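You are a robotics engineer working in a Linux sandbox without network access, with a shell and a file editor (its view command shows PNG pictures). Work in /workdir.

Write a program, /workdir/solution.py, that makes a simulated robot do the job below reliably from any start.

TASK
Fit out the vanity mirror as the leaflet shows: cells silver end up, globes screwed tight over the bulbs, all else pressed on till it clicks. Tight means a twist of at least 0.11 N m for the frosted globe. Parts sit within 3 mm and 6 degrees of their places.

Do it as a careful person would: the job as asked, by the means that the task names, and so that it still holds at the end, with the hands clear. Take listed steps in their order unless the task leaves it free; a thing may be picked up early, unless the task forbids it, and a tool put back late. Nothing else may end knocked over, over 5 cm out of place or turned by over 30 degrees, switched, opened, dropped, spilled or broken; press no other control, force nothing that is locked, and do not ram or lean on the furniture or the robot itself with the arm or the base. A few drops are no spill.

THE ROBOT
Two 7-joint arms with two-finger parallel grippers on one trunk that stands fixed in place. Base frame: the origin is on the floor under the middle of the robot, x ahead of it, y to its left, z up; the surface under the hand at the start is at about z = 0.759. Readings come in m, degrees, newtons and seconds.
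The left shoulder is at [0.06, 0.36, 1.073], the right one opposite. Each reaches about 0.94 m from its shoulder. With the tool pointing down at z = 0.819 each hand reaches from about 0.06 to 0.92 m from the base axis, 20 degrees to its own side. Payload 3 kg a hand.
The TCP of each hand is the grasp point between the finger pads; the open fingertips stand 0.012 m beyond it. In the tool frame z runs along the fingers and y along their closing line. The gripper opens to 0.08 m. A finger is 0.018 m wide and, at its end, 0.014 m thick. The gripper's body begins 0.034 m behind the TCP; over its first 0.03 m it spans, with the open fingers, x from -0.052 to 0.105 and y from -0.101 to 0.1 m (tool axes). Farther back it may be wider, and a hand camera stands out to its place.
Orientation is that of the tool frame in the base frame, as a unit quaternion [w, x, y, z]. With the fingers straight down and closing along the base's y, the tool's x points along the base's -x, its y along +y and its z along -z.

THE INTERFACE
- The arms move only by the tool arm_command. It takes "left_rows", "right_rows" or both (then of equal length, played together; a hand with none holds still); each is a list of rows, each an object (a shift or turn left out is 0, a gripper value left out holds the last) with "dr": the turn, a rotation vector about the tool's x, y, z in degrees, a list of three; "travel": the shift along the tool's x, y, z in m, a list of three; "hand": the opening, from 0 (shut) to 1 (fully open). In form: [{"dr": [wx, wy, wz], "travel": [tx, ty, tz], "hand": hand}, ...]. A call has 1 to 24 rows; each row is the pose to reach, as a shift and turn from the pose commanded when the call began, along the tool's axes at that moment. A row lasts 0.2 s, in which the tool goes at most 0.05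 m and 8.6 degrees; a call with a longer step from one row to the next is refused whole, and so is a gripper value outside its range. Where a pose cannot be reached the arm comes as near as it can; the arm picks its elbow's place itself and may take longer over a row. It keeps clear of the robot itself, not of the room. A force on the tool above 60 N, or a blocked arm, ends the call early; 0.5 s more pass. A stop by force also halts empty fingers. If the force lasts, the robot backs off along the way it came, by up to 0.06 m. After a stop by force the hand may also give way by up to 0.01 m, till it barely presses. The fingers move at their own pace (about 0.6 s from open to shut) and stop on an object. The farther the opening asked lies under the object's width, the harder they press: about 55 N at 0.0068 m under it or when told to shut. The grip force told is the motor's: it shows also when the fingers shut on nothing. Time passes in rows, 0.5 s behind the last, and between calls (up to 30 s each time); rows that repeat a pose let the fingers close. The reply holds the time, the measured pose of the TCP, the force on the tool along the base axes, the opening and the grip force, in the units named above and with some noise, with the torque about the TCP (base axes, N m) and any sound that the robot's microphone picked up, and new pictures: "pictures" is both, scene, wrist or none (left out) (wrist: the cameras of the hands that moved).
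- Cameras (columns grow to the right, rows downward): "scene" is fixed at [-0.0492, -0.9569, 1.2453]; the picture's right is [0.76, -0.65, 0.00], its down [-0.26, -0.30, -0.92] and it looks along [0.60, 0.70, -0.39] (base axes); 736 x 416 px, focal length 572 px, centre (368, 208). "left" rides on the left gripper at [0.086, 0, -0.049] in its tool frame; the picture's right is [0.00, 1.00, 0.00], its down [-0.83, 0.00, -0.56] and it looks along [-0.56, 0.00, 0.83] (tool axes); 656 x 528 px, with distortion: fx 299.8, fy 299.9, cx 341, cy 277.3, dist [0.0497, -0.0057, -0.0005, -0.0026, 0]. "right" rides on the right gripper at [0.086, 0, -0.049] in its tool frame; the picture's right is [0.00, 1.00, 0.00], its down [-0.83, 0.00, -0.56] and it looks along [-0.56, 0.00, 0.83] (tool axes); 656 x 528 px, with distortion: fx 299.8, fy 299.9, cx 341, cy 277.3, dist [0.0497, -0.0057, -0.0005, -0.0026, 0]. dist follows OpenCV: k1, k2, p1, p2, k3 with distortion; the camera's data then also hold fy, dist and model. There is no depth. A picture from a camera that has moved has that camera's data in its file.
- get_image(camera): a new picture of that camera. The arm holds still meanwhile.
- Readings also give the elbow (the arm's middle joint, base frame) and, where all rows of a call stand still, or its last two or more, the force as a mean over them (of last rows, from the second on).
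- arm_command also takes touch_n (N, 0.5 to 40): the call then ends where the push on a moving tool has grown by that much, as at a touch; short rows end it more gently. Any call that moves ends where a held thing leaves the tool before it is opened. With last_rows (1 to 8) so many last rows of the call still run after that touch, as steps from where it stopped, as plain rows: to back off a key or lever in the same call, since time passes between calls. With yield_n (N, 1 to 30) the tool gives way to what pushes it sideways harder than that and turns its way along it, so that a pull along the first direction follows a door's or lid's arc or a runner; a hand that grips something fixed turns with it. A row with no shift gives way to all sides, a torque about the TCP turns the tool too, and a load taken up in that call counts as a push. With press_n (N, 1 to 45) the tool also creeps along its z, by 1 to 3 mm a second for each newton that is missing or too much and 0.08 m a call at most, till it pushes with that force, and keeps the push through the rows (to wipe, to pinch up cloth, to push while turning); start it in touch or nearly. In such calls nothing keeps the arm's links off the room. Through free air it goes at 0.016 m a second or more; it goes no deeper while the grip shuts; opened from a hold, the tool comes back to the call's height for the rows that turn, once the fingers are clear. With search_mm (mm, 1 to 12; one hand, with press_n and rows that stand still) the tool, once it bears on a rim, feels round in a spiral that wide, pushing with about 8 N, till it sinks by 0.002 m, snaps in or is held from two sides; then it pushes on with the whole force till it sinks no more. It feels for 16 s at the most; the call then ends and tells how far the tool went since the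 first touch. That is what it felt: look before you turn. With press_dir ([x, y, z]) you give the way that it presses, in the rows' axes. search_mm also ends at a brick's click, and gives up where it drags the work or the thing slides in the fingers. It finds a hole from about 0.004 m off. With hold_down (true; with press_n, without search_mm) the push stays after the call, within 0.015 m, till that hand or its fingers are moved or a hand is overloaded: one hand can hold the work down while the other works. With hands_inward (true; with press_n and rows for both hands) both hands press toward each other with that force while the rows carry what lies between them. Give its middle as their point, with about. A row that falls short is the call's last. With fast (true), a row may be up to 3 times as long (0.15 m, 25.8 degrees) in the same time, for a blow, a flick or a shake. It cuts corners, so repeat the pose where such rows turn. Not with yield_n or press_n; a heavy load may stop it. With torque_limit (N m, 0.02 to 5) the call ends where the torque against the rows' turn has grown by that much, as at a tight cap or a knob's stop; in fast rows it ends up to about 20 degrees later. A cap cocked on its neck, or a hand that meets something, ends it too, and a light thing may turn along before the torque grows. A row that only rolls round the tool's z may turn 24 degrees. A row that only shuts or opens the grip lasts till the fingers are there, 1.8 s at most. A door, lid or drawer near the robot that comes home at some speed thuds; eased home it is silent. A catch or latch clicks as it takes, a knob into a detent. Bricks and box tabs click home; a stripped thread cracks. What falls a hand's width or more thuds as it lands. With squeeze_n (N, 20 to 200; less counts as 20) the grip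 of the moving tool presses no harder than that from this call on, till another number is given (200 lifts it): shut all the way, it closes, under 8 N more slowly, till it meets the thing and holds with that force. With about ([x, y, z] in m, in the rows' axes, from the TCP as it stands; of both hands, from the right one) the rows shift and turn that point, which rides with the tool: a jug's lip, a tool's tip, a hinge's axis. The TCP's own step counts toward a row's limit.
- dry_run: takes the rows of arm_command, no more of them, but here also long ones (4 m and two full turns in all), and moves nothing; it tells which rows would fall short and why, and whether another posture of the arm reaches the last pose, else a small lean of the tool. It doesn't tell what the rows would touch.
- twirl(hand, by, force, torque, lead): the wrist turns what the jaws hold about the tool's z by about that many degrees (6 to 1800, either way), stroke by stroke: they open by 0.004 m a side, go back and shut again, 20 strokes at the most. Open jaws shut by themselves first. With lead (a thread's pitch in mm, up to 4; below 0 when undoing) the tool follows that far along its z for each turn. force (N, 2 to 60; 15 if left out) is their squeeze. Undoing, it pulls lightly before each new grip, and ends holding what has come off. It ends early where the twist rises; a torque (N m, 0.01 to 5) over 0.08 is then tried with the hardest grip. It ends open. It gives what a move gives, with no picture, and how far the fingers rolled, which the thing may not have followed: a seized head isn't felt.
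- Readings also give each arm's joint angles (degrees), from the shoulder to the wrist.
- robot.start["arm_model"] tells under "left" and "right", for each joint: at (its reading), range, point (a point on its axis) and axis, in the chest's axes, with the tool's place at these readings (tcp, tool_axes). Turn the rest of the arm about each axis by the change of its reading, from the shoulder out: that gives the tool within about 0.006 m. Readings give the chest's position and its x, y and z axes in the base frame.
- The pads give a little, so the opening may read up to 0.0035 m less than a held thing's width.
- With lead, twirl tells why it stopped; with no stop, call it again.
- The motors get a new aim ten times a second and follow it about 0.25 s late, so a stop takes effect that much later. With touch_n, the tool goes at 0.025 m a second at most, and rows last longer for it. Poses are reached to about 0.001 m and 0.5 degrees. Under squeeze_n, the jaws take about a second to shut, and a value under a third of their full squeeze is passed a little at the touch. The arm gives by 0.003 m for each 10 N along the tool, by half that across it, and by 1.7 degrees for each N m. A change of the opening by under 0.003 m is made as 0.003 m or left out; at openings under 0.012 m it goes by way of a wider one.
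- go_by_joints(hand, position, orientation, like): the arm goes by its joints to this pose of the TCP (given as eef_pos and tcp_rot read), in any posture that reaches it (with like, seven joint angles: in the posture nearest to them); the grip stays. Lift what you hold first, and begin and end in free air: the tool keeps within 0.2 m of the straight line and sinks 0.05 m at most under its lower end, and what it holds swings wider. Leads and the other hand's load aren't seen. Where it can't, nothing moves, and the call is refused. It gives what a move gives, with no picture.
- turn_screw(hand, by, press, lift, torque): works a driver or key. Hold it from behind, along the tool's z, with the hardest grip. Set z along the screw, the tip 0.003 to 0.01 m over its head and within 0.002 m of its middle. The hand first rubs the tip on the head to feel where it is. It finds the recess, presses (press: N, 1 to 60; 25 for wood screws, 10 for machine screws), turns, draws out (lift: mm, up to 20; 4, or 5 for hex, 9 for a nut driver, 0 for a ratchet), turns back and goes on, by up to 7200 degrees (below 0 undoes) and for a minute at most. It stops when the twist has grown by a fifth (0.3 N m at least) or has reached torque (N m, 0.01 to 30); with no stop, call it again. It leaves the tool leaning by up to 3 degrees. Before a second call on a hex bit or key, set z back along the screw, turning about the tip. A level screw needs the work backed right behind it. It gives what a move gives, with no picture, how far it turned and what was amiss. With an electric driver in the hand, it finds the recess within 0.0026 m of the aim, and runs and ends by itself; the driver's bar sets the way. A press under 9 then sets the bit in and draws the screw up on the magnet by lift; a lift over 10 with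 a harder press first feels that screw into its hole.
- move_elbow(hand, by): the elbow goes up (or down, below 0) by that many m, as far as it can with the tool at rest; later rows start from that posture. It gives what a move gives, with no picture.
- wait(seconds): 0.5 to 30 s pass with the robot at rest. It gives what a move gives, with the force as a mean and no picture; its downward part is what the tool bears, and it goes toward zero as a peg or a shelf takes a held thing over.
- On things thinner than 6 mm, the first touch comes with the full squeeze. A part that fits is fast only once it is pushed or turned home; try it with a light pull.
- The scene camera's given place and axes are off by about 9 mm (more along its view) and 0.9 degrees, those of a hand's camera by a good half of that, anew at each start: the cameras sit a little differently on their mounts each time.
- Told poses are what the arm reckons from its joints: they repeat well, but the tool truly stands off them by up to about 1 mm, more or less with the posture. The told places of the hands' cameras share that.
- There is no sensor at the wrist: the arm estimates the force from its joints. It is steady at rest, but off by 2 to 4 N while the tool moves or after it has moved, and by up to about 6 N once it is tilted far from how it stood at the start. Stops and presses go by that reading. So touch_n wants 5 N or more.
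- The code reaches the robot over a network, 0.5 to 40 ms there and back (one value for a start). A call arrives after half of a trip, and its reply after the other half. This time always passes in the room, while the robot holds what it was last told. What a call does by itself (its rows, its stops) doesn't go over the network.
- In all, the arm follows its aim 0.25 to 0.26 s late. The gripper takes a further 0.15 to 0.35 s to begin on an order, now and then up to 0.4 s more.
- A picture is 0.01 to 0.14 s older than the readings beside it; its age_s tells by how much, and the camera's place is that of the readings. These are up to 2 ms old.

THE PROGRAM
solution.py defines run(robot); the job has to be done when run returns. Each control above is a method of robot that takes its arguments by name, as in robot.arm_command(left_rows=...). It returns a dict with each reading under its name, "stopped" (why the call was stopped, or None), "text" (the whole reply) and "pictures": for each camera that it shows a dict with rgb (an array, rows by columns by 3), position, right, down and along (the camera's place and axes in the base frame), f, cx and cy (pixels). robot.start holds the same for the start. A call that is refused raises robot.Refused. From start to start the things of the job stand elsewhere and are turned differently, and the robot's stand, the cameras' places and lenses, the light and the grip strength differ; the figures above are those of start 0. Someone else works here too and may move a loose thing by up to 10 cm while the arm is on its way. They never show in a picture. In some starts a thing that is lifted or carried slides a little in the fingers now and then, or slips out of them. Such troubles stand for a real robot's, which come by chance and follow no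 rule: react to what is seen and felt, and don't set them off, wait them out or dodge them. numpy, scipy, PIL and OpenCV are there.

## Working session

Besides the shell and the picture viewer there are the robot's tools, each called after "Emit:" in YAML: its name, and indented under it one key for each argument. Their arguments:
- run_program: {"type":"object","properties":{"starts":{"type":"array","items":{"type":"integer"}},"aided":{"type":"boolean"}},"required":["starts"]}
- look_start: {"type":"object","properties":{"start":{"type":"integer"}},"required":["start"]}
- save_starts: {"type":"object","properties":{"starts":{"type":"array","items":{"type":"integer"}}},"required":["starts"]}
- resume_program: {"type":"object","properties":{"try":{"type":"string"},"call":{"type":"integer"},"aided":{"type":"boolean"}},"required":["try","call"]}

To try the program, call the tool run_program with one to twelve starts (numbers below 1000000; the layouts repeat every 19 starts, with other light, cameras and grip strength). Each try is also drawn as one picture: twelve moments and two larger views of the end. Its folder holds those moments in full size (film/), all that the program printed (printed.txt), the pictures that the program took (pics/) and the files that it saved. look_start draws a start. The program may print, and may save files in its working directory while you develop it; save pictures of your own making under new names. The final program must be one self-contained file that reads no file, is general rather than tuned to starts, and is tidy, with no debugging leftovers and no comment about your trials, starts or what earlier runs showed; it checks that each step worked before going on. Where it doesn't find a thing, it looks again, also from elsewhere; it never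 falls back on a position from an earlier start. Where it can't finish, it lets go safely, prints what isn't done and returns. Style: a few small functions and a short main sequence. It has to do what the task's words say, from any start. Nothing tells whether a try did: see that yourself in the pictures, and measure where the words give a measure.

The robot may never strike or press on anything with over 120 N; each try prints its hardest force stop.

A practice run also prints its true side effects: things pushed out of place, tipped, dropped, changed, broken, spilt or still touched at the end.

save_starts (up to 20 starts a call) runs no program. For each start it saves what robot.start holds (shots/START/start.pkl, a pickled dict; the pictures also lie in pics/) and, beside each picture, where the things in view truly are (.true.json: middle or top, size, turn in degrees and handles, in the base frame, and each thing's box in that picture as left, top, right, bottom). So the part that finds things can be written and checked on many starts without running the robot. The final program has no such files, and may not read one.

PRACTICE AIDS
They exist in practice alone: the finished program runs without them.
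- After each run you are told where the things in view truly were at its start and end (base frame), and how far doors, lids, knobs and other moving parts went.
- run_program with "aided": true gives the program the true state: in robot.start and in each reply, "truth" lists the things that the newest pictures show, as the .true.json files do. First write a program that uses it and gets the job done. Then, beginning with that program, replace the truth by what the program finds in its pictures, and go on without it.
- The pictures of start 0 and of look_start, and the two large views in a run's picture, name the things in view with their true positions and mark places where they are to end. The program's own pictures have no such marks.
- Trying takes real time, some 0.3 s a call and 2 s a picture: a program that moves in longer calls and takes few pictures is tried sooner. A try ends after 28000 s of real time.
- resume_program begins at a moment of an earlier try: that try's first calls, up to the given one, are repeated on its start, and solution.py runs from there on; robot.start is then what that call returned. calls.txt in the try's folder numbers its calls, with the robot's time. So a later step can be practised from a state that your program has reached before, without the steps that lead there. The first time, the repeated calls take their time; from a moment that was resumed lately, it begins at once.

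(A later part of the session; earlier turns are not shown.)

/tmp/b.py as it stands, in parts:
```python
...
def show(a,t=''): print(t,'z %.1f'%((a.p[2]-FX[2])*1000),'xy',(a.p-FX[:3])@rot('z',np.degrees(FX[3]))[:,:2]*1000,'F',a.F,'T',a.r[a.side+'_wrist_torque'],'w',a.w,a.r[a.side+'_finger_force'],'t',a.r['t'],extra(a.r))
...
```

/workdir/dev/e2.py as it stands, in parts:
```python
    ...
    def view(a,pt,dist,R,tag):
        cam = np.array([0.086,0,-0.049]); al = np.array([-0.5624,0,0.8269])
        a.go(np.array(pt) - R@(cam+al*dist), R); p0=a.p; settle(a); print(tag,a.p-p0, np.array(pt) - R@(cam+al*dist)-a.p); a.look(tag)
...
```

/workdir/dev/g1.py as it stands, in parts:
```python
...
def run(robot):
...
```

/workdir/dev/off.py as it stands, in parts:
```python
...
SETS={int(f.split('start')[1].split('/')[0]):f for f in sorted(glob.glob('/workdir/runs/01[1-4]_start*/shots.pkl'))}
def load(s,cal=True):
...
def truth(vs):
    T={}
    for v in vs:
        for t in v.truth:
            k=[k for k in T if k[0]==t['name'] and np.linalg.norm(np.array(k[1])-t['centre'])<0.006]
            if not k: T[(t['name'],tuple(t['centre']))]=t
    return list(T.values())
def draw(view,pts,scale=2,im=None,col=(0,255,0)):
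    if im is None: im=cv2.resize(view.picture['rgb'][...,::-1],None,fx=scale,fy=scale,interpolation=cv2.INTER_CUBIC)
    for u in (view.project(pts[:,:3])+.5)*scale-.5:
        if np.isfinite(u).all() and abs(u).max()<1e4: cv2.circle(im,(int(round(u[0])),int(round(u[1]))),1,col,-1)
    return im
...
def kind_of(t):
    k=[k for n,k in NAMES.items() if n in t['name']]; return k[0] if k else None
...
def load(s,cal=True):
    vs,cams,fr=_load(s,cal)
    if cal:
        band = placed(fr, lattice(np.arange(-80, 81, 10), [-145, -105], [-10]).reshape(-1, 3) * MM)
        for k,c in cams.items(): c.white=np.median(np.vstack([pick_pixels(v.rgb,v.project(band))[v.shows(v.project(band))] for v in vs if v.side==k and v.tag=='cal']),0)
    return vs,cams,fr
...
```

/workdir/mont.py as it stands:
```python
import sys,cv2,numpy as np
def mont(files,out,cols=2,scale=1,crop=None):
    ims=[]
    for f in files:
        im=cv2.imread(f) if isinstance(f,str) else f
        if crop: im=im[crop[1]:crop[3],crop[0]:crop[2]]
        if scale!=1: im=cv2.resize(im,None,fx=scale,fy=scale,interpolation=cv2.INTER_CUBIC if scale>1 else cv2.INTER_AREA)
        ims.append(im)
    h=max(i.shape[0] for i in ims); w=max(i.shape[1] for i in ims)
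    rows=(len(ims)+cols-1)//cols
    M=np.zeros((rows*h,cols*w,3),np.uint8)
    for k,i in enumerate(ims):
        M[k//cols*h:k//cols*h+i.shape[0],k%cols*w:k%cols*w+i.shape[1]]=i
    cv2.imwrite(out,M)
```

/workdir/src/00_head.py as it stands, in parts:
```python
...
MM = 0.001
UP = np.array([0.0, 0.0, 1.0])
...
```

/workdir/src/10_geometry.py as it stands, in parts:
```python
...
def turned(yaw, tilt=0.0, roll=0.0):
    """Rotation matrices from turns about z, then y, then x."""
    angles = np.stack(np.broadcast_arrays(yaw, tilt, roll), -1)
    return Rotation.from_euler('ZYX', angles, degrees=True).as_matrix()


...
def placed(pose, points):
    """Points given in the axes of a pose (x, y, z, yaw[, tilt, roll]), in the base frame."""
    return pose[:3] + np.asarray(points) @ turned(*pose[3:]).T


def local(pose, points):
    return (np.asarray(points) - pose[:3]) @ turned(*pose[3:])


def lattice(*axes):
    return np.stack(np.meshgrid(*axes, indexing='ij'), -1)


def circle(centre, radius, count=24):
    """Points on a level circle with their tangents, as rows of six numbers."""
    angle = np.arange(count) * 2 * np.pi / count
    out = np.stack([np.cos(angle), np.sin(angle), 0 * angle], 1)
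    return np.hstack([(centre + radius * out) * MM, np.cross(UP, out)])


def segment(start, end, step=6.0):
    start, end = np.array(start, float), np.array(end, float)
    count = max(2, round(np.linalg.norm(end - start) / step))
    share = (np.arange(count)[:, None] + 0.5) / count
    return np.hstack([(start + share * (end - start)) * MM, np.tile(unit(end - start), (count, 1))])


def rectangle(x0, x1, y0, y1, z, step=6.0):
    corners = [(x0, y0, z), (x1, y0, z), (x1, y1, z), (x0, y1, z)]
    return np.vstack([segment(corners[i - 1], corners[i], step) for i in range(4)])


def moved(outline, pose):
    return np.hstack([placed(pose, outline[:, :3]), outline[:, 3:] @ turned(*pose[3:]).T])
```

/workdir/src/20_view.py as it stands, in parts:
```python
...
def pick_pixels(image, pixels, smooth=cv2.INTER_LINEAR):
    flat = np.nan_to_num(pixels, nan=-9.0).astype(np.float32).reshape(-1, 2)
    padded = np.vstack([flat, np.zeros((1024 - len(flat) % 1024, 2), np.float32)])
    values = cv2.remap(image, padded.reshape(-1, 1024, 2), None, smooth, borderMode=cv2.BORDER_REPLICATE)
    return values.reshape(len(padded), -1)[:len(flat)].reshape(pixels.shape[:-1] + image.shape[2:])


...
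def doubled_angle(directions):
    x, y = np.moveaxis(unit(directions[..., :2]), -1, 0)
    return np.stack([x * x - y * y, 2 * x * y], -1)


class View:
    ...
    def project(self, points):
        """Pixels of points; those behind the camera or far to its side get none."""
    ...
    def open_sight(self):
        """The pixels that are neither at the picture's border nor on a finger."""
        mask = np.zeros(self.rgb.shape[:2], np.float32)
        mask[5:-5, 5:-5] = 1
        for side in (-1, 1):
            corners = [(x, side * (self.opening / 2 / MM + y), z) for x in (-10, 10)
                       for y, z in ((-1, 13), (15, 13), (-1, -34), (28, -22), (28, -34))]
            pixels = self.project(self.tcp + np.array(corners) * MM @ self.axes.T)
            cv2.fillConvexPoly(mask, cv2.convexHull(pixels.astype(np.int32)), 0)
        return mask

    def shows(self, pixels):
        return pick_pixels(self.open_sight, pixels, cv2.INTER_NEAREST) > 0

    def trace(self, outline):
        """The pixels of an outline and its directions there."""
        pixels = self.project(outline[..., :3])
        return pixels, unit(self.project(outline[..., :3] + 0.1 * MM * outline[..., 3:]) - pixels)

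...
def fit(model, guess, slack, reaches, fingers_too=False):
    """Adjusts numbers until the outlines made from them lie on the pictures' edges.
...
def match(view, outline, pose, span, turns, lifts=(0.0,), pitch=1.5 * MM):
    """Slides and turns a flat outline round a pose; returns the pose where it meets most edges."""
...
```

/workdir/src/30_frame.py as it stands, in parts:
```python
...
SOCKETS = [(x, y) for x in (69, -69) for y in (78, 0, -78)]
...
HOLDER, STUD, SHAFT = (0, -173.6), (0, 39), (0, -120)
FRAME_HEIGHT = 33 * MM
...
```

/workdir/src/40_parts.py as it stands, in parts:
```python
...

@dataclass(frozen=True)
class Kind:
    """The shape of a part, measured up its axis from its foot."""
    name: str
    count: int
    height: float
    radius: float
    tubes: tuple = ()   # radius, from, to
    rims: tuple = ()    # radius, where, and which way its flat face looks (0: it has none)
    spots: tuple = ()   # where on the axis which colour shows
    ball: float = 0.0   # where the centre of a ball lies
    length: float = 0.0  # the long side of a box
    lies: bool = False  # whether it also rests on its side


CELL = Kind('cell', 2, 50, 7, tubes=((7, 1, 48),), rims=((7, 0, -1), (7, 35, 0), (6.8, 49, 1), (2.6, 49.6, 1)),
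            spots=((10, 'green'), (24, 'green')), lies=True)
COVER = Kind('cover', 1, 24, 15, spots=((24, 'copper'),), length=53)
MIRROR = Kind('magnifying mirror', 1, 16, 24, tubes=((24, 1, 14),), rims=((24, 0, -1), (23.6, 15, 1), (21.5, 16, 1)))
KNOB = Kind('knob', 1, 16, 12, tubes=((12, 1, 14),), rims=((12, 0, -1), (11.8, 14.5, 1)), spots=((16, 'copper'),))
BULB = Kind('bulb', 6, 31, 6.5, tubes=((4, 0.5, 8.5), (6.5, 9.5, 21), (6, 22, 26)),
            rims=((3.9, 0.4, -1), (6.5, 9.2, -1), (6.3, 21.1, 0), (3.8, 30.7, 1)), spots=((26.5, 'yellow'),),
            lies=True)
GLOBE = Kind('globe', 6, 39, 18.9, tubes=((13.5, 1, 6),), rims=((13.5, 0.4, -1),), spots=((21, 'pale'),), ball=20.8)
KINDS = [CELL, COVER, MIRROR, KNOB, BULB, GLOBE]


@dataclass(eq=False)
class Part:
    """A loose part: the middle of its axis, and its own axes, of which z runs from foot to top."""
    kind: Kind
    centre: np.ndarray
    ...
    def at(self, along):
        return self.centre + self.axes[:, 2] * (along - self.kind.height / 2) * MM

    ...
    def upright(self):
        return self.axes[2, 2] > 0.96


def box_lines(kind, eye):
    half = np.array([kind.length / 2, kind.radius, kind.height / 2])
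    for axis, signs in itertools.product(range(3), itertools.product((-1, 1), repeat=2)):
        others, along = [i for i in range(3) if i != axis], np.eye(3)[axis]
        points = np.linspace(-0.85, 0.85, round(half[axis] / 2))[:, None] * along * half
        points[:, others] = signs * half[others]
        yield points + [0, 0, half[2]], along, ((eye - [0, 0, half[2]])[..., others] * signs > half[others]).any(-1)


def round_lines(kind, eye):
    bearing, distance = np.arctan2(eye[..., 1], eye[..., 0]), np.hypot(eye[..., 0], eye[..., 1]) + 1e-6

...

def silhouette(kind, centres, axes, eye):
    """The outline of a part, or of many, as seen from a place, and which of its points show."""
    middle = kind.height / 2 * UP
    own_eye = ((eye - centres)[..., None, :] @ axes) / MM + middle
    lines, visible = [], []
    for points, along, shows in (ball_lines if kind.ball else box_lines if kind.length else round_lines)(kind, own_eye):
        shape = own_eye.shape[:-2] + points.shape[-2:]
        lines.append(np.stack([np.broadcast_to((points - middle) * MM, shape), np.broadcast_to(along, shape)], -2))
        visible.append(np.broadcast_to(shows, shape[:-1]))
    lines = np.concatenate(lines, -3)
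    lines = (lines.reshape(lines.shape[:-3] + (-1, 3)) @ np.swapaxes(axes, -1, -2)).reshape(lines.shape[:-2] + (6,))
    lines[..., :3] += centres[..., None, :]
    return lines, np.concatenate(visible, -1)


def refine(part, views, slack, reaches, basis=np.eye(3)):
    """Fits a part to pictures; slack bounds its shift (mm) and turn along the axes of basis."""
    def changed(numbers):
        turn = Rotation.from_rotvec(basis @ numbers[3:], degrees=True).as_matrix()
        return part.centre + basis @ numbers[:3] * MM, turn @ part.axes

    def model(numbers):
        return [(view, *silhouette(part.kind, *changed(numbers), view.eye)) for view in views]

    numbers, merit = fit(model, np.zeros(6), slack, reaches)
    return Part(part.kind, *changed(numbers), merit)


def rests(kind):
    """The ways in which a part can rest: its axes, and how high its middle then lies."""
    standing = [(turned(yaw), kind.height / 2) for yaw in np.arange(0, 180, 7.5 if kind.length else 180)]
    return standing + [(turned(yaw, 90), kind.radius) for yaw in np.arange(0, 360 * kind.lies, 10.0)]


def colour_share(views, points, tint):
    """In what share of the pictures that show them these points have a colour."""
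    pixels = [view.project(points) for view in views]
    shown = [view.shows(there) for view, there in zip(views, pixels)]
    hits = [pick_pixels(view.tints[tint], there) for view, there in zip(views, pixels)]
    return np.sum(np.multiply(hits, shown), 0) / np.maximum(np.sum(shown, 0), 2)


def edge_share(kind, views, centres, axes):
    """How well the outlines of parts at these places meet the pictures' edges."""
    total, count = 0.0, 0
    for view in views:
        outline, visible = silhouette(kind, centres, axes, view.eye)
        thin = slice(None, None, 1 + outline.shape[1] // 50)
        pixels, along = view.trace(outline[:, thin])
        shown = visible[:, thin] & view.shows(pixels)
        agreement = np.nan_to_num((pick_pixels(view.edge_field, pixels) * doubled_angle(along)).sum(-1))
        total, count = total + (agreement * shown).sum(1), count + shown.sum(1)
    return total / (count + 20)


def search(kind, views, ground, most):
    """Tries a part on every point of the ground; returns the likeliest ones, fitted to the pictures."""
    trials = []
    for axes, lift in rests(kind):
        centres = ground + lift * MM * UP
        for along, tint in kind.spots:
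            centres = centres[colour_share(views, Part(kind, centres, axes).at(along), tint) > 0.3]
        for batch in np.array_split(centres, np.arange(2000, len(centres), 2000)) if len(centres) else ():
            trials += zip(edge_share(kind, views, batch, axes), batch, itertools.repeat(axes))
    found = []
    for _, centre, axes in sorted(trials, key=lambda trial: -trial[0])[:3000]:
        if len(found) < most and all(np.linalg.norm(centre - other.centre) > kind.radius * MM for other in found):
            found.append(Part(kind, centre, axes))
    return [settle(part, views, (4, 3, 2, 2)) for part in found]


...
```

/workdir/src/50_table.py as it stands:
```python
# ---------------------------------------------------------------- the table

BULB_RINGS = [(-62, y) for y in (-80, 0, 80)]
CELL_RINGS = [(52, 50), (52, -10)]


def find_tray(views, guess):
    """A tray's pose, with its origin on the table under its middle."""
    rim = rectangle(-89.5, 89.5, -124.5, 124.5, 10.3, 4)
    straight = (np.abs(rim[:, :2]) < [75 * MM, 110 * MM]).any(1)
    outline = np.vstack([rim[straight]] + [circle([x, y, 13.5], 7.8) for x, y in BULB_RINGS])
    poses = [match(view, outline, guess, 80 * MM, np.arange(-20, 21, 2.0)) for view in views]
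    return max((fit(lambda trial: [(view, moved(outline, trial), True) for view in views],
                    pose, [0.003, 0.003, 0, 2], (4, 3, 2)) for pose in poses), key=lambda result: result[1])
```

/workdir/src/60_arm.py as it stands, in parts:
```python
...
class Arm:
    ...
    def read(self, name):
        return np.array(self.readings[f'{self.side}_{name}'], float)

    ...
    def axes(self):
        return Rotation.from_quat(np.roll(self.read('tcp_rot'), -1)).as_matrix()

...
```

View /workdir/v/a.png

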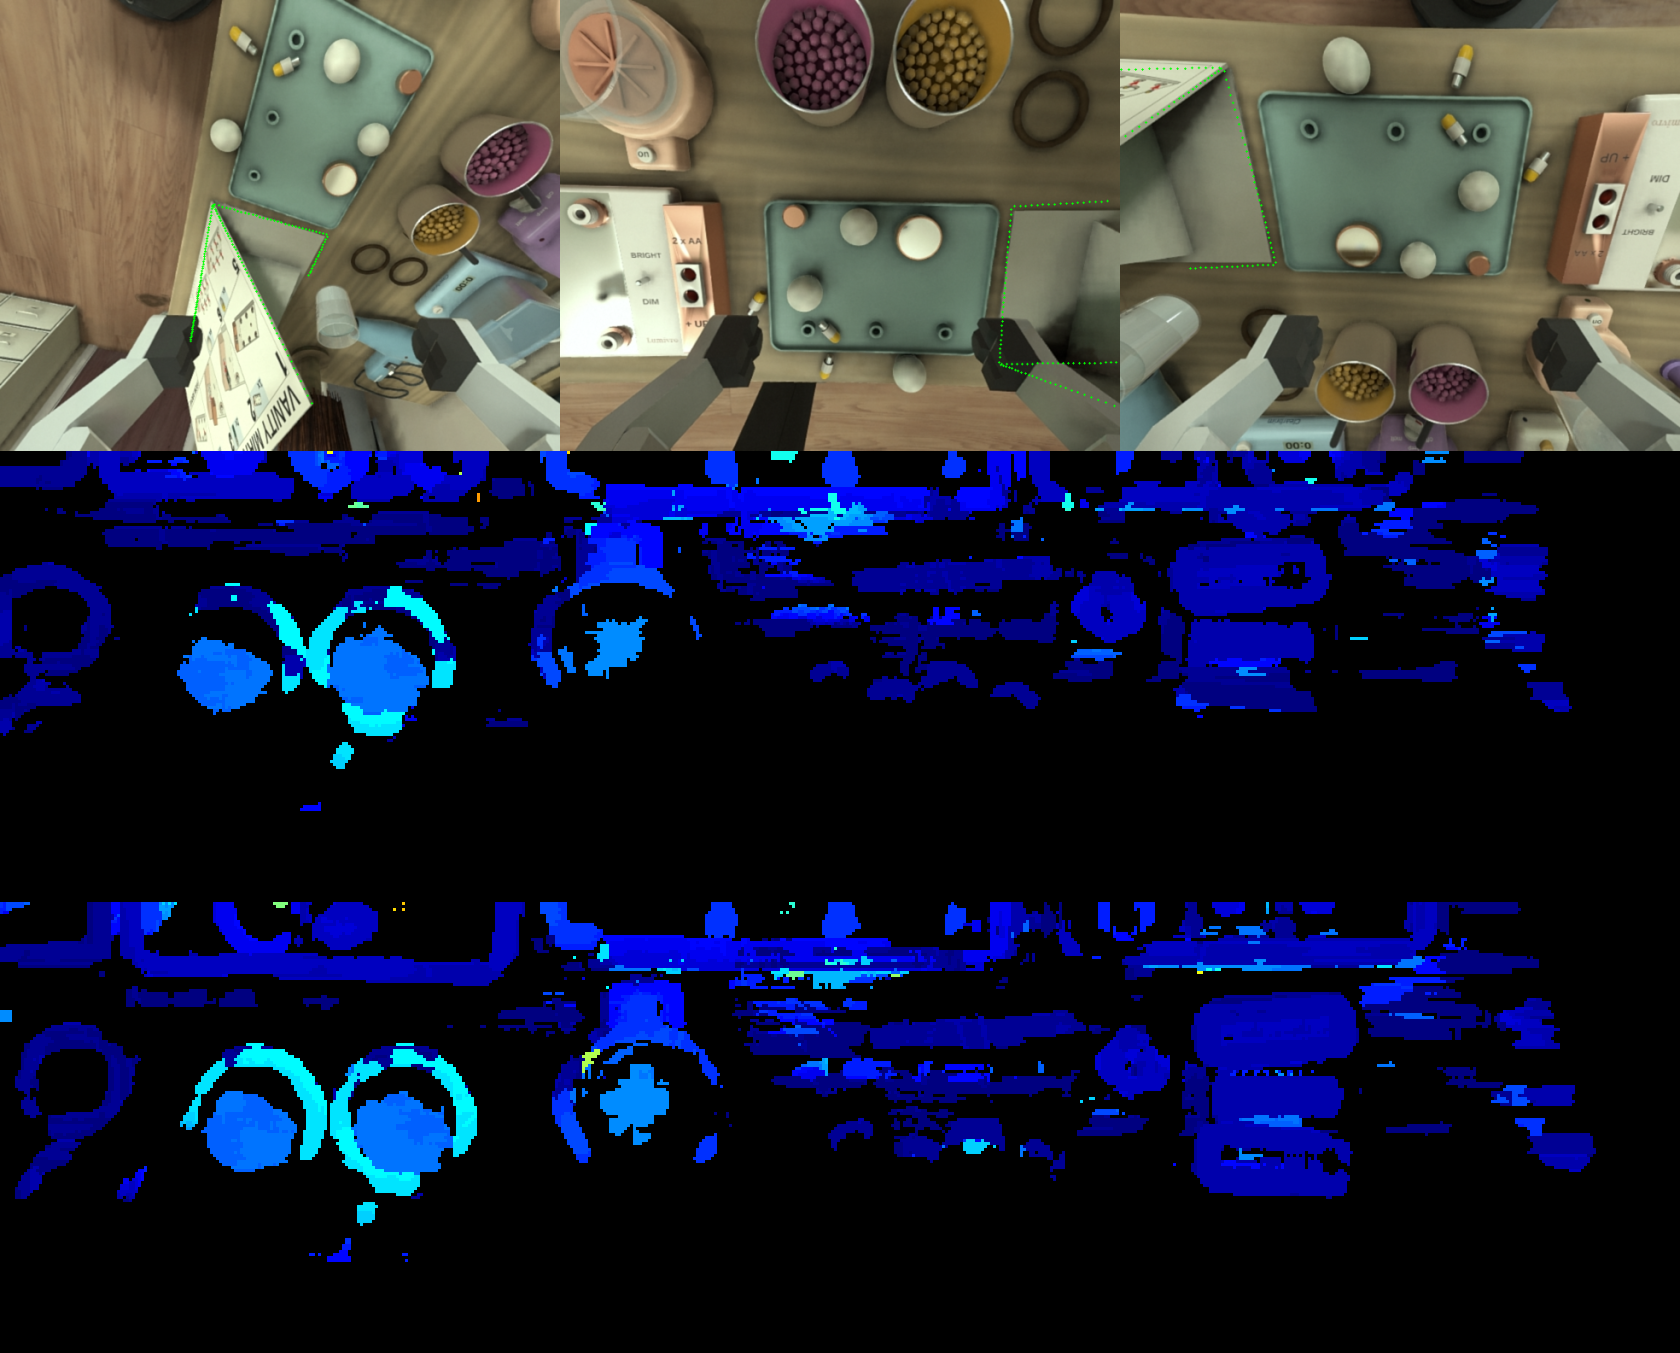

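```bash
cd /workdir; python3 - <<'E'
p='src/20_view.py'; s=open(p).read()
s=s.replace("((-1, 13), (15, 13), (-1, -34), (28, -22), (28, -34))","((-1, 13), (15, 13), (-1, -40), (28, -22), (28, -40))")
s=s.replace("cv2.convexHull(pixels.astype(np.int32))","cv2.convexHull(pixels[np.isfinite(pixels[:, 0])].astype(np.int32))")
open(p,'w').write(s)
E
cd dev; cat > u5.py <<'E'
from off import *
ims=[]
for s in (1,0):
    vs,cams,fr=load(s); V=[v for v in vs if v.tag in('tray','leaf','cal')]
    def sc(x,y,r,h):
        o=moved(circle([x,y,h-33],r,40),fr); t=0;n=0
        for v in V:
            px,al=v.trace(o); sh=v.shows(px); t+=(np.nan_to_num((pick_pixels(v.edge_field,px)*doubled_angle(al)).sum(-1))*sh).sum(); n+=sh.sum()
        return t/(n+40)
    from scipy.optimize import differential_evolution as de
    V=[v for v in V if v.shows(v.project(placed(fr,[.18,-.2,.03])))]; O=[]
    for b in ([(160,220),(-180,-120),(35,55),(95,160)],[(160,220),(-180,-120),(42,58),(0,20)],[(180,215),(-325,-280),(36,48),(60,76)],[(180,215),(-420,-380),(36,48),(60,76)]):
        r=de(lambda p:-sc(*p),b,popsize=15,maxiter=40,seed=1,polish=False); print(s,r.x,r.fun); O.append(moved(circle([*r.x[:2],r.x[3]-33],r.x[2],60),fr))
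    W=[v for v in vs if v.tag=='tray']
    ims+=[draw(v,np.vstack(O),1) for v in (W[4],W[5],W[8])]
mont(ims,'../v/a.png',3,0.8)
E
python3 u5.py
```

```text
1 [ 189.84 -145.77   48.83  100.29] -0.3760307029407462
1 [ 203.25 -143.19   54.68   19.87] -0.3155909772321256
1 [ 198.86 -307.28   41.68   65.36] -0.5428683465058576
1 [ 197.28 -406.47   41.28   66.37] -0.40673030582509995
0 [ 193.81 -131.24   49.02  101.31] -0.3494237435233986
0 [ 203.82 -133.03   48.54   19.95] -0.298580255583706
0 [ 203.23 -291.83   40.84   66.41] -0.5462462229532472
0 [ 202.72 -391.78   41.     65.46] -0.4385954088115382
```

View /workdir/v/a.png

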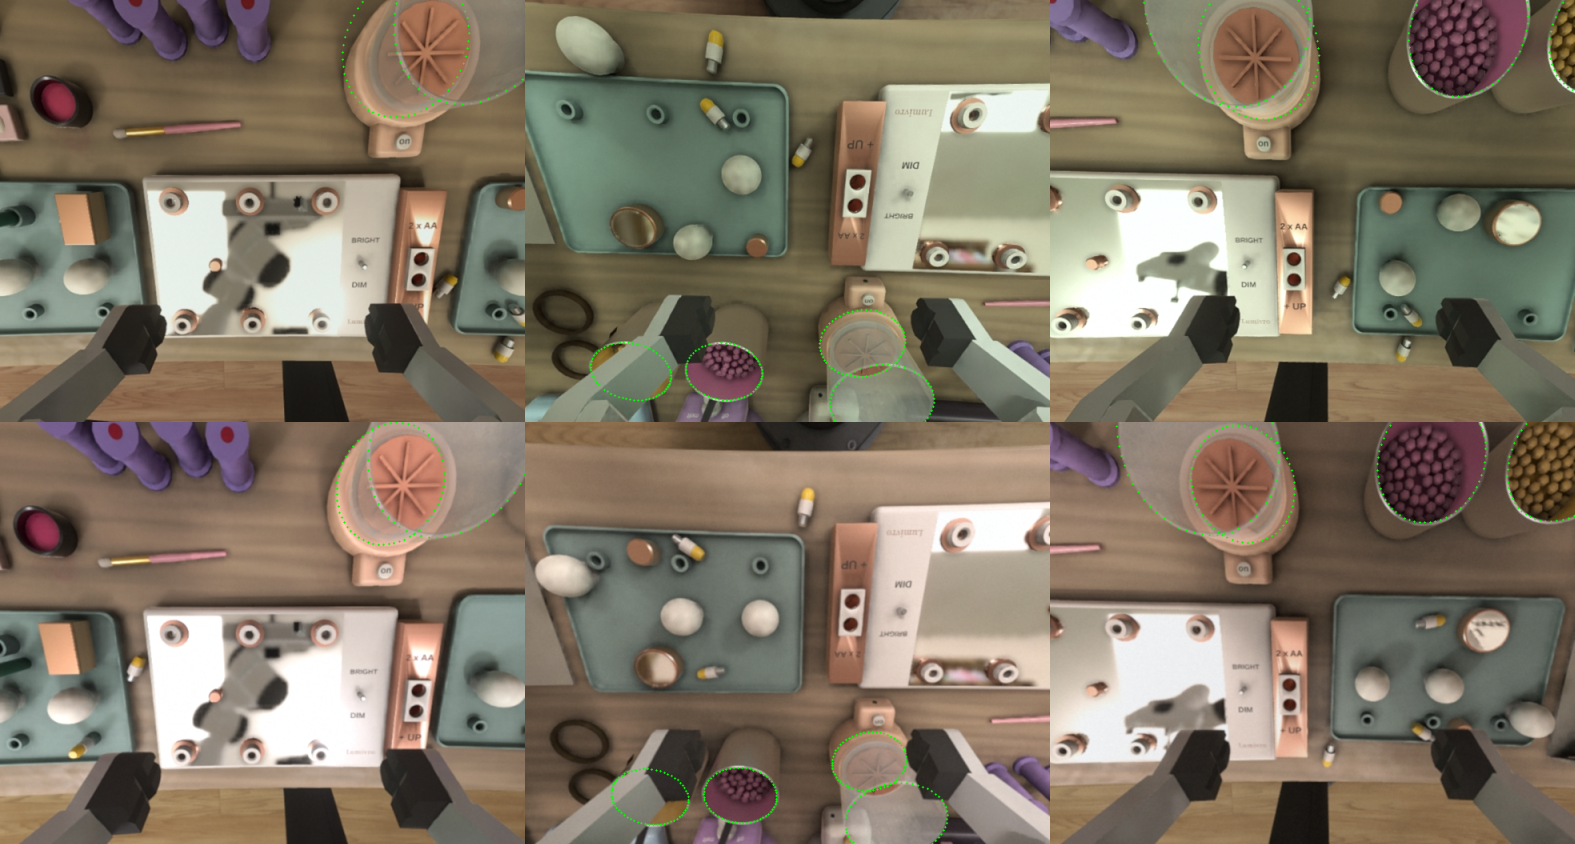

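```bash
cd /workdir; python3 - <<'E'
p='src/40_parts.py'; s=open(p).read()
a=s.index("@dataclass(frozen=True)"); b=s.index("@dataclass(eq=False)")
s=s[:a]+'''@dataclass(frozen=True)
class Kind:
    """The shape of a thing, measured up its axis from its foot."""
    name: str
    count: int
    height: float
    radius: float
    hold: float = 0.0    # how far down the fingertips come when it stands
    tubes: tuple = ()    # radius, from, to
    rims: tuple = ()     # radius, where, and which way its flat face looks (0: it has none)
    spots: tuple = ()    # where on the axis which colour shows
    ball: float = 0.0    # where the centre of a ball lies
    length: float = 0.0  # the long side of a box
    lies: bool = False   # whether it also rests on its side


CELL = Kind('cell', 2, 50, 7, 37.5, tubes=((7, 1, 48),), spots=((10, 'green'), (24, 'green')), lies=True,
            rims=((7, 0, -1), (7, 35, 0), (6.8, 49, 1), (2.6, 49.6, 1)))
COVER = Kind('cover', 1, 24, 15, 8, spots=((24, 'copper'),), length=53)
MIRROR = Kind('magnifying mirror', 1, 16, 24, 3.5, tubes=((24, 1, 14),),
              rims=((24, 0, -1), (23.6, 15, 1), (21.5, 16, 1)))
KNOB = Kind('knob', 1, 16, 12, 3.5, tubes=((12, 1, 14),), spots=((16, 'copper'),), rims=((12, 0, -1), (11.8, 14.5, 1)))
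BULB = Kind('bulb', 6, 31, 6.5, 15.5, tubes=((4, 0.5, 8.5), (6.5, 9.5, 21), (6, 22, 26)), spots=((26.5, 'yellow'),),
            rims=((3.9, 0.4, -1), (6.5, 9.2, -1), (6.3, 21.1, 0), (3.8, 30.7, 1)), lies=True)
GLOBE = Kind('globe', 6, 39, 18.9, 11.7, tubes=((13.5, 1, 6),), spots=((21, 'pale'),), rims=((13.5, 0.4, -1),), ball=20.8)
KINDS = [CELL, COVER, MIRROR, KNOB, BULB, GLOBE]
JAR = Kind('jar', 1, 101, 50, rims=((49, 101, 1),))
POT = Kind('pot', 2, 66, 42, rims=((41, 66, 1),))


'''+s[b:]
s=s.replace('''        return self.axes[2, 2] > 0.96
''','''        return self.axes[2, 2] > 0.96

    @property
    def skin(self):
        """Points all over its surface."""
        kind, middle = self.kind, self.kind.height / 2
        if kind.length:
            points = block(-kind.length / 2, kind.length / 2, -kind.radius, kind.radius, 0, kind.height)
        else:
            levels = np.linspace(0, kind.height, 11 if kind.ball else 5)
            radii = np.sqrt(np.maximum(kind.radius ** 2 - bool(kind.ball) * (levels - kind.ball) ** 2, 9))
            points = np.vstack([circle([0, 0, level], radius, 30)[:, :3] for level, radius in zip(levels, radii)])
        return self.centre + (points - middle * MM * UP) @ self.axes.T
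''')
s=s.replace("def search(kind, views, ground, most):","def search(kind, views, ground, most=4):")
open(p,'w').write(s)
p='src/10_geometry.py'; s=open(p).read()
s=s.replace('''def moved(outline''','''def block(x0, x1, y0, y1, low, high):
    """Points on the sides and the top of a box."""
    top = lattice(np.arange(x0, x1, 12), np.arange(y0, y1, 12), [high]).reshape(-1, 3) * MM
    sides = [rectangle(x0, x1, y0, y1, z, step)[:, :3] for z, step in ((low, 8), ((low + high) / 2, 8), (high, 3))]
    return np.vstack([top, *sides])


def moved(outline''')
open(p,'w').write(s)
open('src/50_table.py','w').write('''# ---------------------------------------------------------------- the table
# A tray's origin lies on the table under its middle, the leaflet's at its front left foot.

TRAY_HALF, TRAY_FLOOR = np.array([90, 125]) * MM, 5 * MM
BULB_RINGS = [(-62, y) for y in (-80, 0, 80)]
CELL_RINGS = [(52, 50), (52, -10)]
LEAFLET_TOP, LEAFLET_BASE = (154, 267), 189
LEVEL = 125 * MM


def find_outline(views, outline, guess, span):
    """The pose of something that stands on the table, matched in each picture and fitted to all."""
    def model(pose):
        return [(view, moved(outline, pose), True) for view in views]

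    poses = [match(view, outline, guess, span, np.arange(-20, 21, 2.0)) for view in views]
    return max((fit(model, pose, [0.003, 0.003, 0, 2], (4, 3, 2)) for pose in poses), key=lambda result: result[1])[0]


def tray_outline():
    rim = rectangle(-89.5, 89.5, -124.5, 124.5, 10.3, 4)
    straight = (np.abs(rim[:, :2]) < TRAY_HALF - 15 * MM).any(1)
    return np.vstack([rim[straight]] + [circle([x, y, 13.5], 7.8) for x, y in BULB_RINGS])


def tray_solid(with_cells):
    lines = [rectangle(-90 + inset, 90 - inset, -125 + inset, 125 - inset, 10.5, 2) for inset in (0, 4)]
    lines += [circle([x, y, 13.5], 8) for x, y in BULB_RINGS]
    lines += [circle([x, y, 17.5], 10.8) for x, y in CELL_RINGS if with_cells]
    return np.vstack(lines)[:, :3]


def leaflet_outline():
    (back, high), foot, heel = LEAFLET_TOP, [0, 0, 0], [LEAFLET_BASE, 0, 0]
    ends = [(foot, heel), (foot, [0.6 * back, 0, 0.6 * high]), (foot, [0, -150, 0]), (heel, [LEAFLET_BASE, -80, 0])]
    return np.vstack([segment(*pair, 3) for pair in ends])


def leaflet_solid():
    back, high = LEAFLET_TOP
    face = [segment([0, y, 0], [back, y, high], 10) for y in (3, -20, -50, -90, -140, -200)]
    return np.vstack(face + [segment([0, 0, 3], [LEAFLET_BASE, 0, 3])])[:, :3]


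def frame_solid():
    rings = [circle([x, y, 0], 10)[:, :3] for x, y in SOCKETS] + [circle([*STUD, -5], 7)[:, :3]]
    return np.vstack([block(-96, 96, -154, 111, -33, -8), block(-81, 81, -193, -155, -33, 1),
                      block(-24, 24, -186, -162, 1, 7), *rings])


class Table:
    """What is known of the frame, the parts and all that stands about them."""

    def __init__(self, frame):
        self.frame, self.trays, self.leaflet, self.clutter = frame, [], None, []
        self.loose, self.fitted = [], []

    @property
    def top(self):
        return self.frame[2] - FRAME_HEIGHT

    def spot(self, x, y):
        """The pose on the table's top at millimetres from the frame's origin."""
        return np.r_[placed(self.frame, [x * MM, y * MM, -FRAME_HEIGHT]), self.frame[3]]

    def floor(self, points):
        """The height of what a part would rest on at these points."""
        in_tray = np.any([(np.abs(local(tray, points)[..., :2]) < TRAY_HALF).all(-1) for tray in self.trays], 0)
        x, y, _ = np.moveaxis(local(self.frame, points) / MM, -1, 0)
        on_frame = (np.abs(x) < 95) & (y > -155) & (y < 110)
        return np.where(on_frame, self.frame[2] - 10.5 * MM, self.top + TRAY_FLOOR * in_tray)

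    def ground(self, xs, ys):
        points = placed(self.frame, lattice(xs, ys, [0]).reshape(-1, 3) * MM)
        return np.c_[points[:, :2], self.floor(points)]

    def nearest(self, views, x, y, count):
        return sorted(views, key=lambda view: np.linalg.norm((view.eye - self.spot(x, y)[:3])[:2]))[:count]

    def find_surroundings(self, views):
        self.trays = [find_outline(self.nearest(views, 0, y, 4), tray_outline(), self.spot(10, y), 80 * MM)
                      for y in (260, -350)]
        self.leaflet = find_outline(self.nearest(views, 0, -500, 3), leaflet_outline(), self.spot(-100, -505), 70 * MM)
        behind = self.ground(np.arange(140, 260, 3), np.arange(-480, -60, 3))
        self.clutter = [thing for kind in (JAR, POT)
                        for thing in search(kind, self.nearest(views, 150, -200, 7), behind, kind.count)]

    def find_parts(self, views):
        """Lists the loose parts: of each kind the likeliest ones that do not overlap, as many as are left."""
        found = []
        for y in range(-540, 520, 90):
            ground = self.ground(np.arange(-160, 160, 2), np.arange(y, y + 90, 2))
            found += [part for kind in KINDS if self.missing(kind)
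                      for part in search(kind, self.nearest(views, 20, y + 45, 4), ground)]
        self.loose = []
        for part in sorted(found, key=lambda part: -part.merit):
            room = len(self.of_kind(part.kind)) < self.missing(part.kind)
            if part.merit > 0.4 and room and not any(overlap(part, other) for other in self.loose + self.mounted()):
                self.loose.append(part)

    def of_kind(self, kind):
        return [part for part in self.loose if part.kind is kind]

    def missing(self, kind):
        return kind.count - sum(place.kind is kind for place in self.fitted)

    def seated(self, place):
        """A part as it sits in its place."""
        return Part(place.kind, placed(self.frame, np.r_[place.spot, place.foot + place.kind.height / 2] * MM),
                    turned(self.frame[3]))

    def mounted(self):
        return [self.seated(place) for place in self.fitted]

    def obstacles(self, without=()):
        """Points on all that a hand must keep off."""
        solids = [placed(self.frame, frame_solid()), placed(self.leaflet, leaflet_solid())]
        solids += [placed(tray, tray_solid(tray is self.trays[0])) for tray in self.trays]
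        solids += [part.skin for part in self.loose + self.mounted() + self.clutter if part not in without]
        solids += [placed(np.r_[jar.at(0), self.leaflet[3]], block(-85, -45, -24, 24, 0, 32)) for jar in self.clutter[:1]]
        return np.vstack(solids)


def overlap(part, other):
    ends = [np.array([each.at(share * each.kind.height)[:2] for share in (0.15, 0.5, 0.85)]) for each in (part, other)]
    return np.linalg.norm(ends[0][:, None] - ends[1], axis=2).min() < 0.8 * (part.kind.radius + other.kind.radius) * MM


''')
E
cat > dev/u6.py <<'E'
from off import *
for s in SETS:
    vs,cams,fr=load(s); T=[t for t in truth(vs) if kind_of(t)]; t0=time.time()
    V=[v for v in vs if v.tag in('tray','leaf','high')]+([v for v in vs if v.tag=='cal' and v.side=='left'][:1] if s>19 else [])
    tb=Table(fr); tb.trays=[tb.spot(0,260)]; tb.find_surroundings(V); t1=time.time(); tb.find_parts(V)
    line=''
    for k in KINDS:
        tt=[t for t in T if kind_of(t) is k]; out=[]
        for p in tb.of_kind(k):
            e=min([np.linalg.norm(p.centre-t['centre']) for t in tt]+[1])*1e3
            out.append(('%d'%(p.merit*100))+('' if e<2.5 else '(%.0f)'%e if e<25 else 'x'))
        line+=' | '+k.name[:3]+' '+' '.join(out)
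    print(s,line,'%.0f %.0f'%(t1-t0,time.time()-t1))
    print('     leaf',(local(fr,tb.leaflet[:3])[:2]*1e3).round(),'%.1f'%(tb.leaflet[3]-fr[3]),[((local(tb.leaflet,c.centre)[:2]*1e3).round().tolist(),round(float(c.merit),2)) for c in tb.clutter])
    pickle.dump((tb.frame,tb.trays,tb.leaflet,[(c.kind.name,c.centre,c.axes) for c in tb.clutter],[(c.kind.name,c.centre,c.axes) for c in tb.loose]),open('cal/t%d.pkl'%s,'wb'))
E
cd dev; python3 u6.py
```

```text
20  | cel 78 66 | cov 82 | mag 73x | kno 88 | bul 85 82 79 76 73x 71 | glo 98 94 92 92 92 87 3 25
     leaf [-113. -514.] 0.8 [([310.0, 362.0], 0.73), ([313.0, 103.0], 0.77), ([315.0, 202.0], 0.88)]
24  | cel 71 63 | cov 74 | mag 66x | kno 60 | bul 80 77 77 66 65 54x | glo 96 95 92 89 88 79 3 25
     leaf [-117. -515.] -0.1 [([316.0, 372.0], 0.73), ([324.0, 112.0], 0.68), ([325.0, 212.0], 0.77)]
19  | cel 76 75 | cov 83 | mag 72x | kno 75 | bul 86 83 73 69 69 55 | glo 100 95 94 93 92 87 3 24
     leaf [ -96. -496.] -0.2 [([290.0, 366.0], 0.73), ([300.0, 206.0], 0.87), ([299.0, 107.0], 0.79)]
21  | cel 84 63 | cov 83 | mag 65x | kno 81 | bul 84 81 79 79 79 73 | glo 96 95 95 92 87 87 3 26
     leaf [ -91. -519.] 1.7 [([309.0, 368.0], 0.73), ([317.0, 108.0], 0.72), ([316.0, 207.0], 0.57)]
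22  | cel 71 68 | cov 80 | mag 72 | kno 65 | bul 81 80 67 65 65 62x | glo 95 94 90 88 87 73 3 26
     leaf [ -70. -517.] 0.2 [([290.0, 366.0], 0.83), ([298.0, 105.0], 0.63), ([299.0, 206.0], 0.85)]
25  | cel 66 57 | cov 80 | mag 69x | kno 90x | bul 78 76 74 72 65 65 | glo 98 95 93 91 89 81 3 22
     leaf [ -76. -501.] 0.5 [([290.0, 367.0], 0.66), ([300.0, 208.0], 0.79), ([300.0, 108.0], 0.76)]
28  | cel 68 66 | cov 81 | mag 66x | kno 78x | bul 85 82 80 77 71 67 | glo 96 96 87 86 86 86 3 21
     leaf [ -98. -490.] 0.1 [([296.0, 362.0], 0.67), ([303.0, 104.0], 0.91), ([305.0, 204.0], 0.78)]
29  | cel 83 68 | cov 79 | mag 72x | kno 73x | bul 92 81 80 76 76 74 | glo 98 96 94 93 92 85 2 28
     leaf [ -86. -519.] 2.5 [([303.0, 372.0], 0.81), ([311.0, 212.0], 0.89), ([310.0, 113.0], 0.88)]
31  | cel 60 59 | cov 86 | mag 65 | kno 76 | bul 78 76 75 73 72 66 | glo 100 94 93 89 89 78 3 25
     leaf [ -82. -492.] 0.6 [([301.0, 371.0], 0.71), ([308.0, 111.0], 0.83), ([309.0, 211.0], 0.86)]
34  | cel 65 63 | cov 81 | mag 63 | kno 62 | bul 85 80 71 67 67 64 | glo 95 94 93 91 90 85 3 26
     leaf [ -91. -499.] 0.0 [([288.0, 368.0], 0.77), ([297.0, 207.0], 0.78), ([297.0, 107.0], 0.7)]
36  | cel 63 59 | cov 78 | mag 77 | kno 86 | bul 91 82 82 80 63 58 | glo 98 96 89 87 82 73 3 29
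     leaf [-101. -506.] -1.5 [([307.0, 370.0], 0.68), ([314.0, 111.0], 0.91), ([315.0, 210.0], 0.87)]
37  | cel 68 56 | cov 79 | mag 70 | kno 73 | bul 85 79 73 72 64 63 | glo 93 92 90 90 90 83 3 28
     leaf [ -82. -503.] 0.5 [([287.0, 367.0], 0.7), ([296.0, 108.0], 0.8), ([296.0, 207.0], 0.79)]
0  | cel 69 68 | cov 78 | mag 59x | kno 76 | bul 81 76 74 68 67 60 | glo 98 97 88 88 88 80 3 26
     leaf [ -96. -497.] -0.5 [([287.0, 367.0], 0.69), ([298.0, 207.0], 0.91), ([297.0, 108.0], 0.68)]
1  | cel 75 58 | cov 76 | mag 66 | kno 78 | bul 88 79 78 76 75 63 | glo 97 95 94 88 86 81 3 32
     leaf [-117. -513.] 0.5 [([310.0, 363.0], 0.55), ([317.0, 204.0], 0.87), ([315.0, 105.0], 0.73)]
```

```bash
cd /workdir; python3 - <<'E'
p='src/40_parts.py'; s=open(p).read()
a=s.index("def rests(kind)"); b=s.index("def colour_share")
s=s[:a]+'''def rests(kind):
    """The ways in which a part can rest: its axes at each turn, and how high its middle then lies."""
    standing = turned(np.arange(0, 180, 7.5 if kind.length else 180)), kind.height / 2
    return [standing] + [(turned(np.arange(0, 360, 10.0), 90), kind.radius)] * kind.lies


'''+s[b:]
a=s.index("def search(kind"); b=s.index("    found = []\n    for _, centre")
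s=s[:a]+'''def search(kind, views, ground, most=4):
    """Tries a part on every point of the ground; returns the likeliest ones, fitted to the pictures."""
    trials = []
    for turns, lift in rests(kind):
        mark = ((kind.spots[0][0] if kind.spots else kind.height / 2) - kind.height / 2) * MM
        marks = ground[::1 + (kind.radius > 10)] + (lift * MM + turns[0, 2, 2] * mark) * UP
        for _, tint in kind.spots[:1]:
            marks = marks[colour_share(views, marks, tint) > 0.3]
        for axes, first in itertools.product(turns, range(0, len(marks), 1000)):
            centres = marks[first:first + 1000] - axes[:, 2] * mark
            coloured = np.all([colour_share(views, Part(kind, centres, axes).at(along), tint) > 0.3
                               for along, tint in kind.spots[1:]], 0)
            trials += zip(edge_share(kind, views, centres, axes) * coloured, centres, itertools.repeat(axes))
'''+s[b:]
s=s.replace('''    for _, centre, axes in sorted(trials, key=lambda trial: -trial[0])[:3000]:''','''    for _, centre, axes in sorted((trial for trial in trials if trial[0] > 0.08), key=lambda trial: -trial[0])[:2000]:''')
s=s.replace('''        outline, visible = silhouette(kind, centres, axes, view.eye)
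        thin = slice(None, None, 1 + outline.shape[1] // 50)
        pixels, along = view.trace(outline[:, thin])
        shown = visible[:, thin] & view.shows(pixels)
''','''        outline, visible = silhouette(kind, centres, axes, view.eye, thin=2 + (kind is MIRROR) * 2)
        pixels, along = view.trace(outline)
        shown = visible & view.shows(pixels)
''')
a=s.index("def silhouette"); b=s.index("def refine")
s=s[:a]+'''def silhouette(kind, centres, axes, eye, thin=1):
    """The outline of a part, or of many, as seen from a place, and which of its points show."""
    middle = kind.height / 2 * UP
    own_eye = ((eye - centres)[..., None, :] @ axes) / MM + middle
    lines, visible = [], []
    for points, along, shows in (ball_lines if kind.ball else box_lines if kind.length else round_lines)(kind, own_eye):
        shape = own_eye.shape[:-2] + points.shape[-2:]
        points, along = (np.broadcast_to(each, shape)[..., ::thin, :] for each in (points, along))
        lines.append(np.concatenate([centres[..., None, :] + (points - middle) @ axes.T * MM, along @ axes.T], -1))
        visible.append(np.broadcast_to(shows, shape[:-1])[..., ::thin])
    return np.concatenate(lines, -2), np.concatenate(visible, -1)


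'''+s[b:]
open(p,'w').write(s)
E
cd dev; cat > u7.py <<'E'
from off import *
import cProfile,pstats
vs,cams,fr=load(1); V=[v for v in vs if v.tag in('tray','leaf')]
tb=Table(fr); tb.trays=[tb.spot(0,260)]; tb.find_surroundings(V)
S=search
import collections; TT=collections.Counter()
def search(k,*a):
    t0=time.time(); r=S(k,*a); TT[k.name]+=time.time()-t0; return r
cProfile.run('tb.find_parts(V)','/tmp/p'); print(TT); pstats.Stats('/tmp/p').sort_stats('tottime').print_stats(8)
print([(p.kind.name[:3],round(p.merit,2)) for p in tb.loose])
E
python3 u7.py | cut -c1-400
```

```text
Counter()
Mon Jan  4 05:08:49 2027    /tmp/p

         15186258 function calls in 23.835 seconds

   Ordered by: internal time
   List reduced from 188 to 8 due to restriction <8>

   ncalls  tottime  percall  cumtime  percall filename:lineno(function)
    16516    3.671    0.000   13.059    0.001 <string>:427(silhouette)
    24056    3.039    0.000    3.515    0.000 <string>:151(project)
   148090    2.542    0.000    2.542    0.000 {method 'reduce' of 'numpy.ufunc' objects}
    80328    1.329    0.000    4.272    0.000 <string>:395(round_lines)
    21064    1.319    0.000    1.319    0.000 {remap}
    63024    1.038    0.000    1.805    0.000 <string>:386(box_lines)


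[('glo', np.float64(0.97)), ('glo', np.float64(0.96)), ('glo', np.float64(0.95)), ('glo', np.float64(0.89)), ('glo', np.float64(0.86)), ('glo', np.float64(0.83)), ('bul', np.float64(0.82)), ('bul', np.float64(0.8)), ('bul', np.float64(0.79)), ('kno', np.float64(0.78)), ('bul', np.float64(0.78)), ('cov', np.float64(0.76)), ('cel', np.float64(0.76)), ('bul', np.float64(0.76)), ('mag', np.float64(0.6
```

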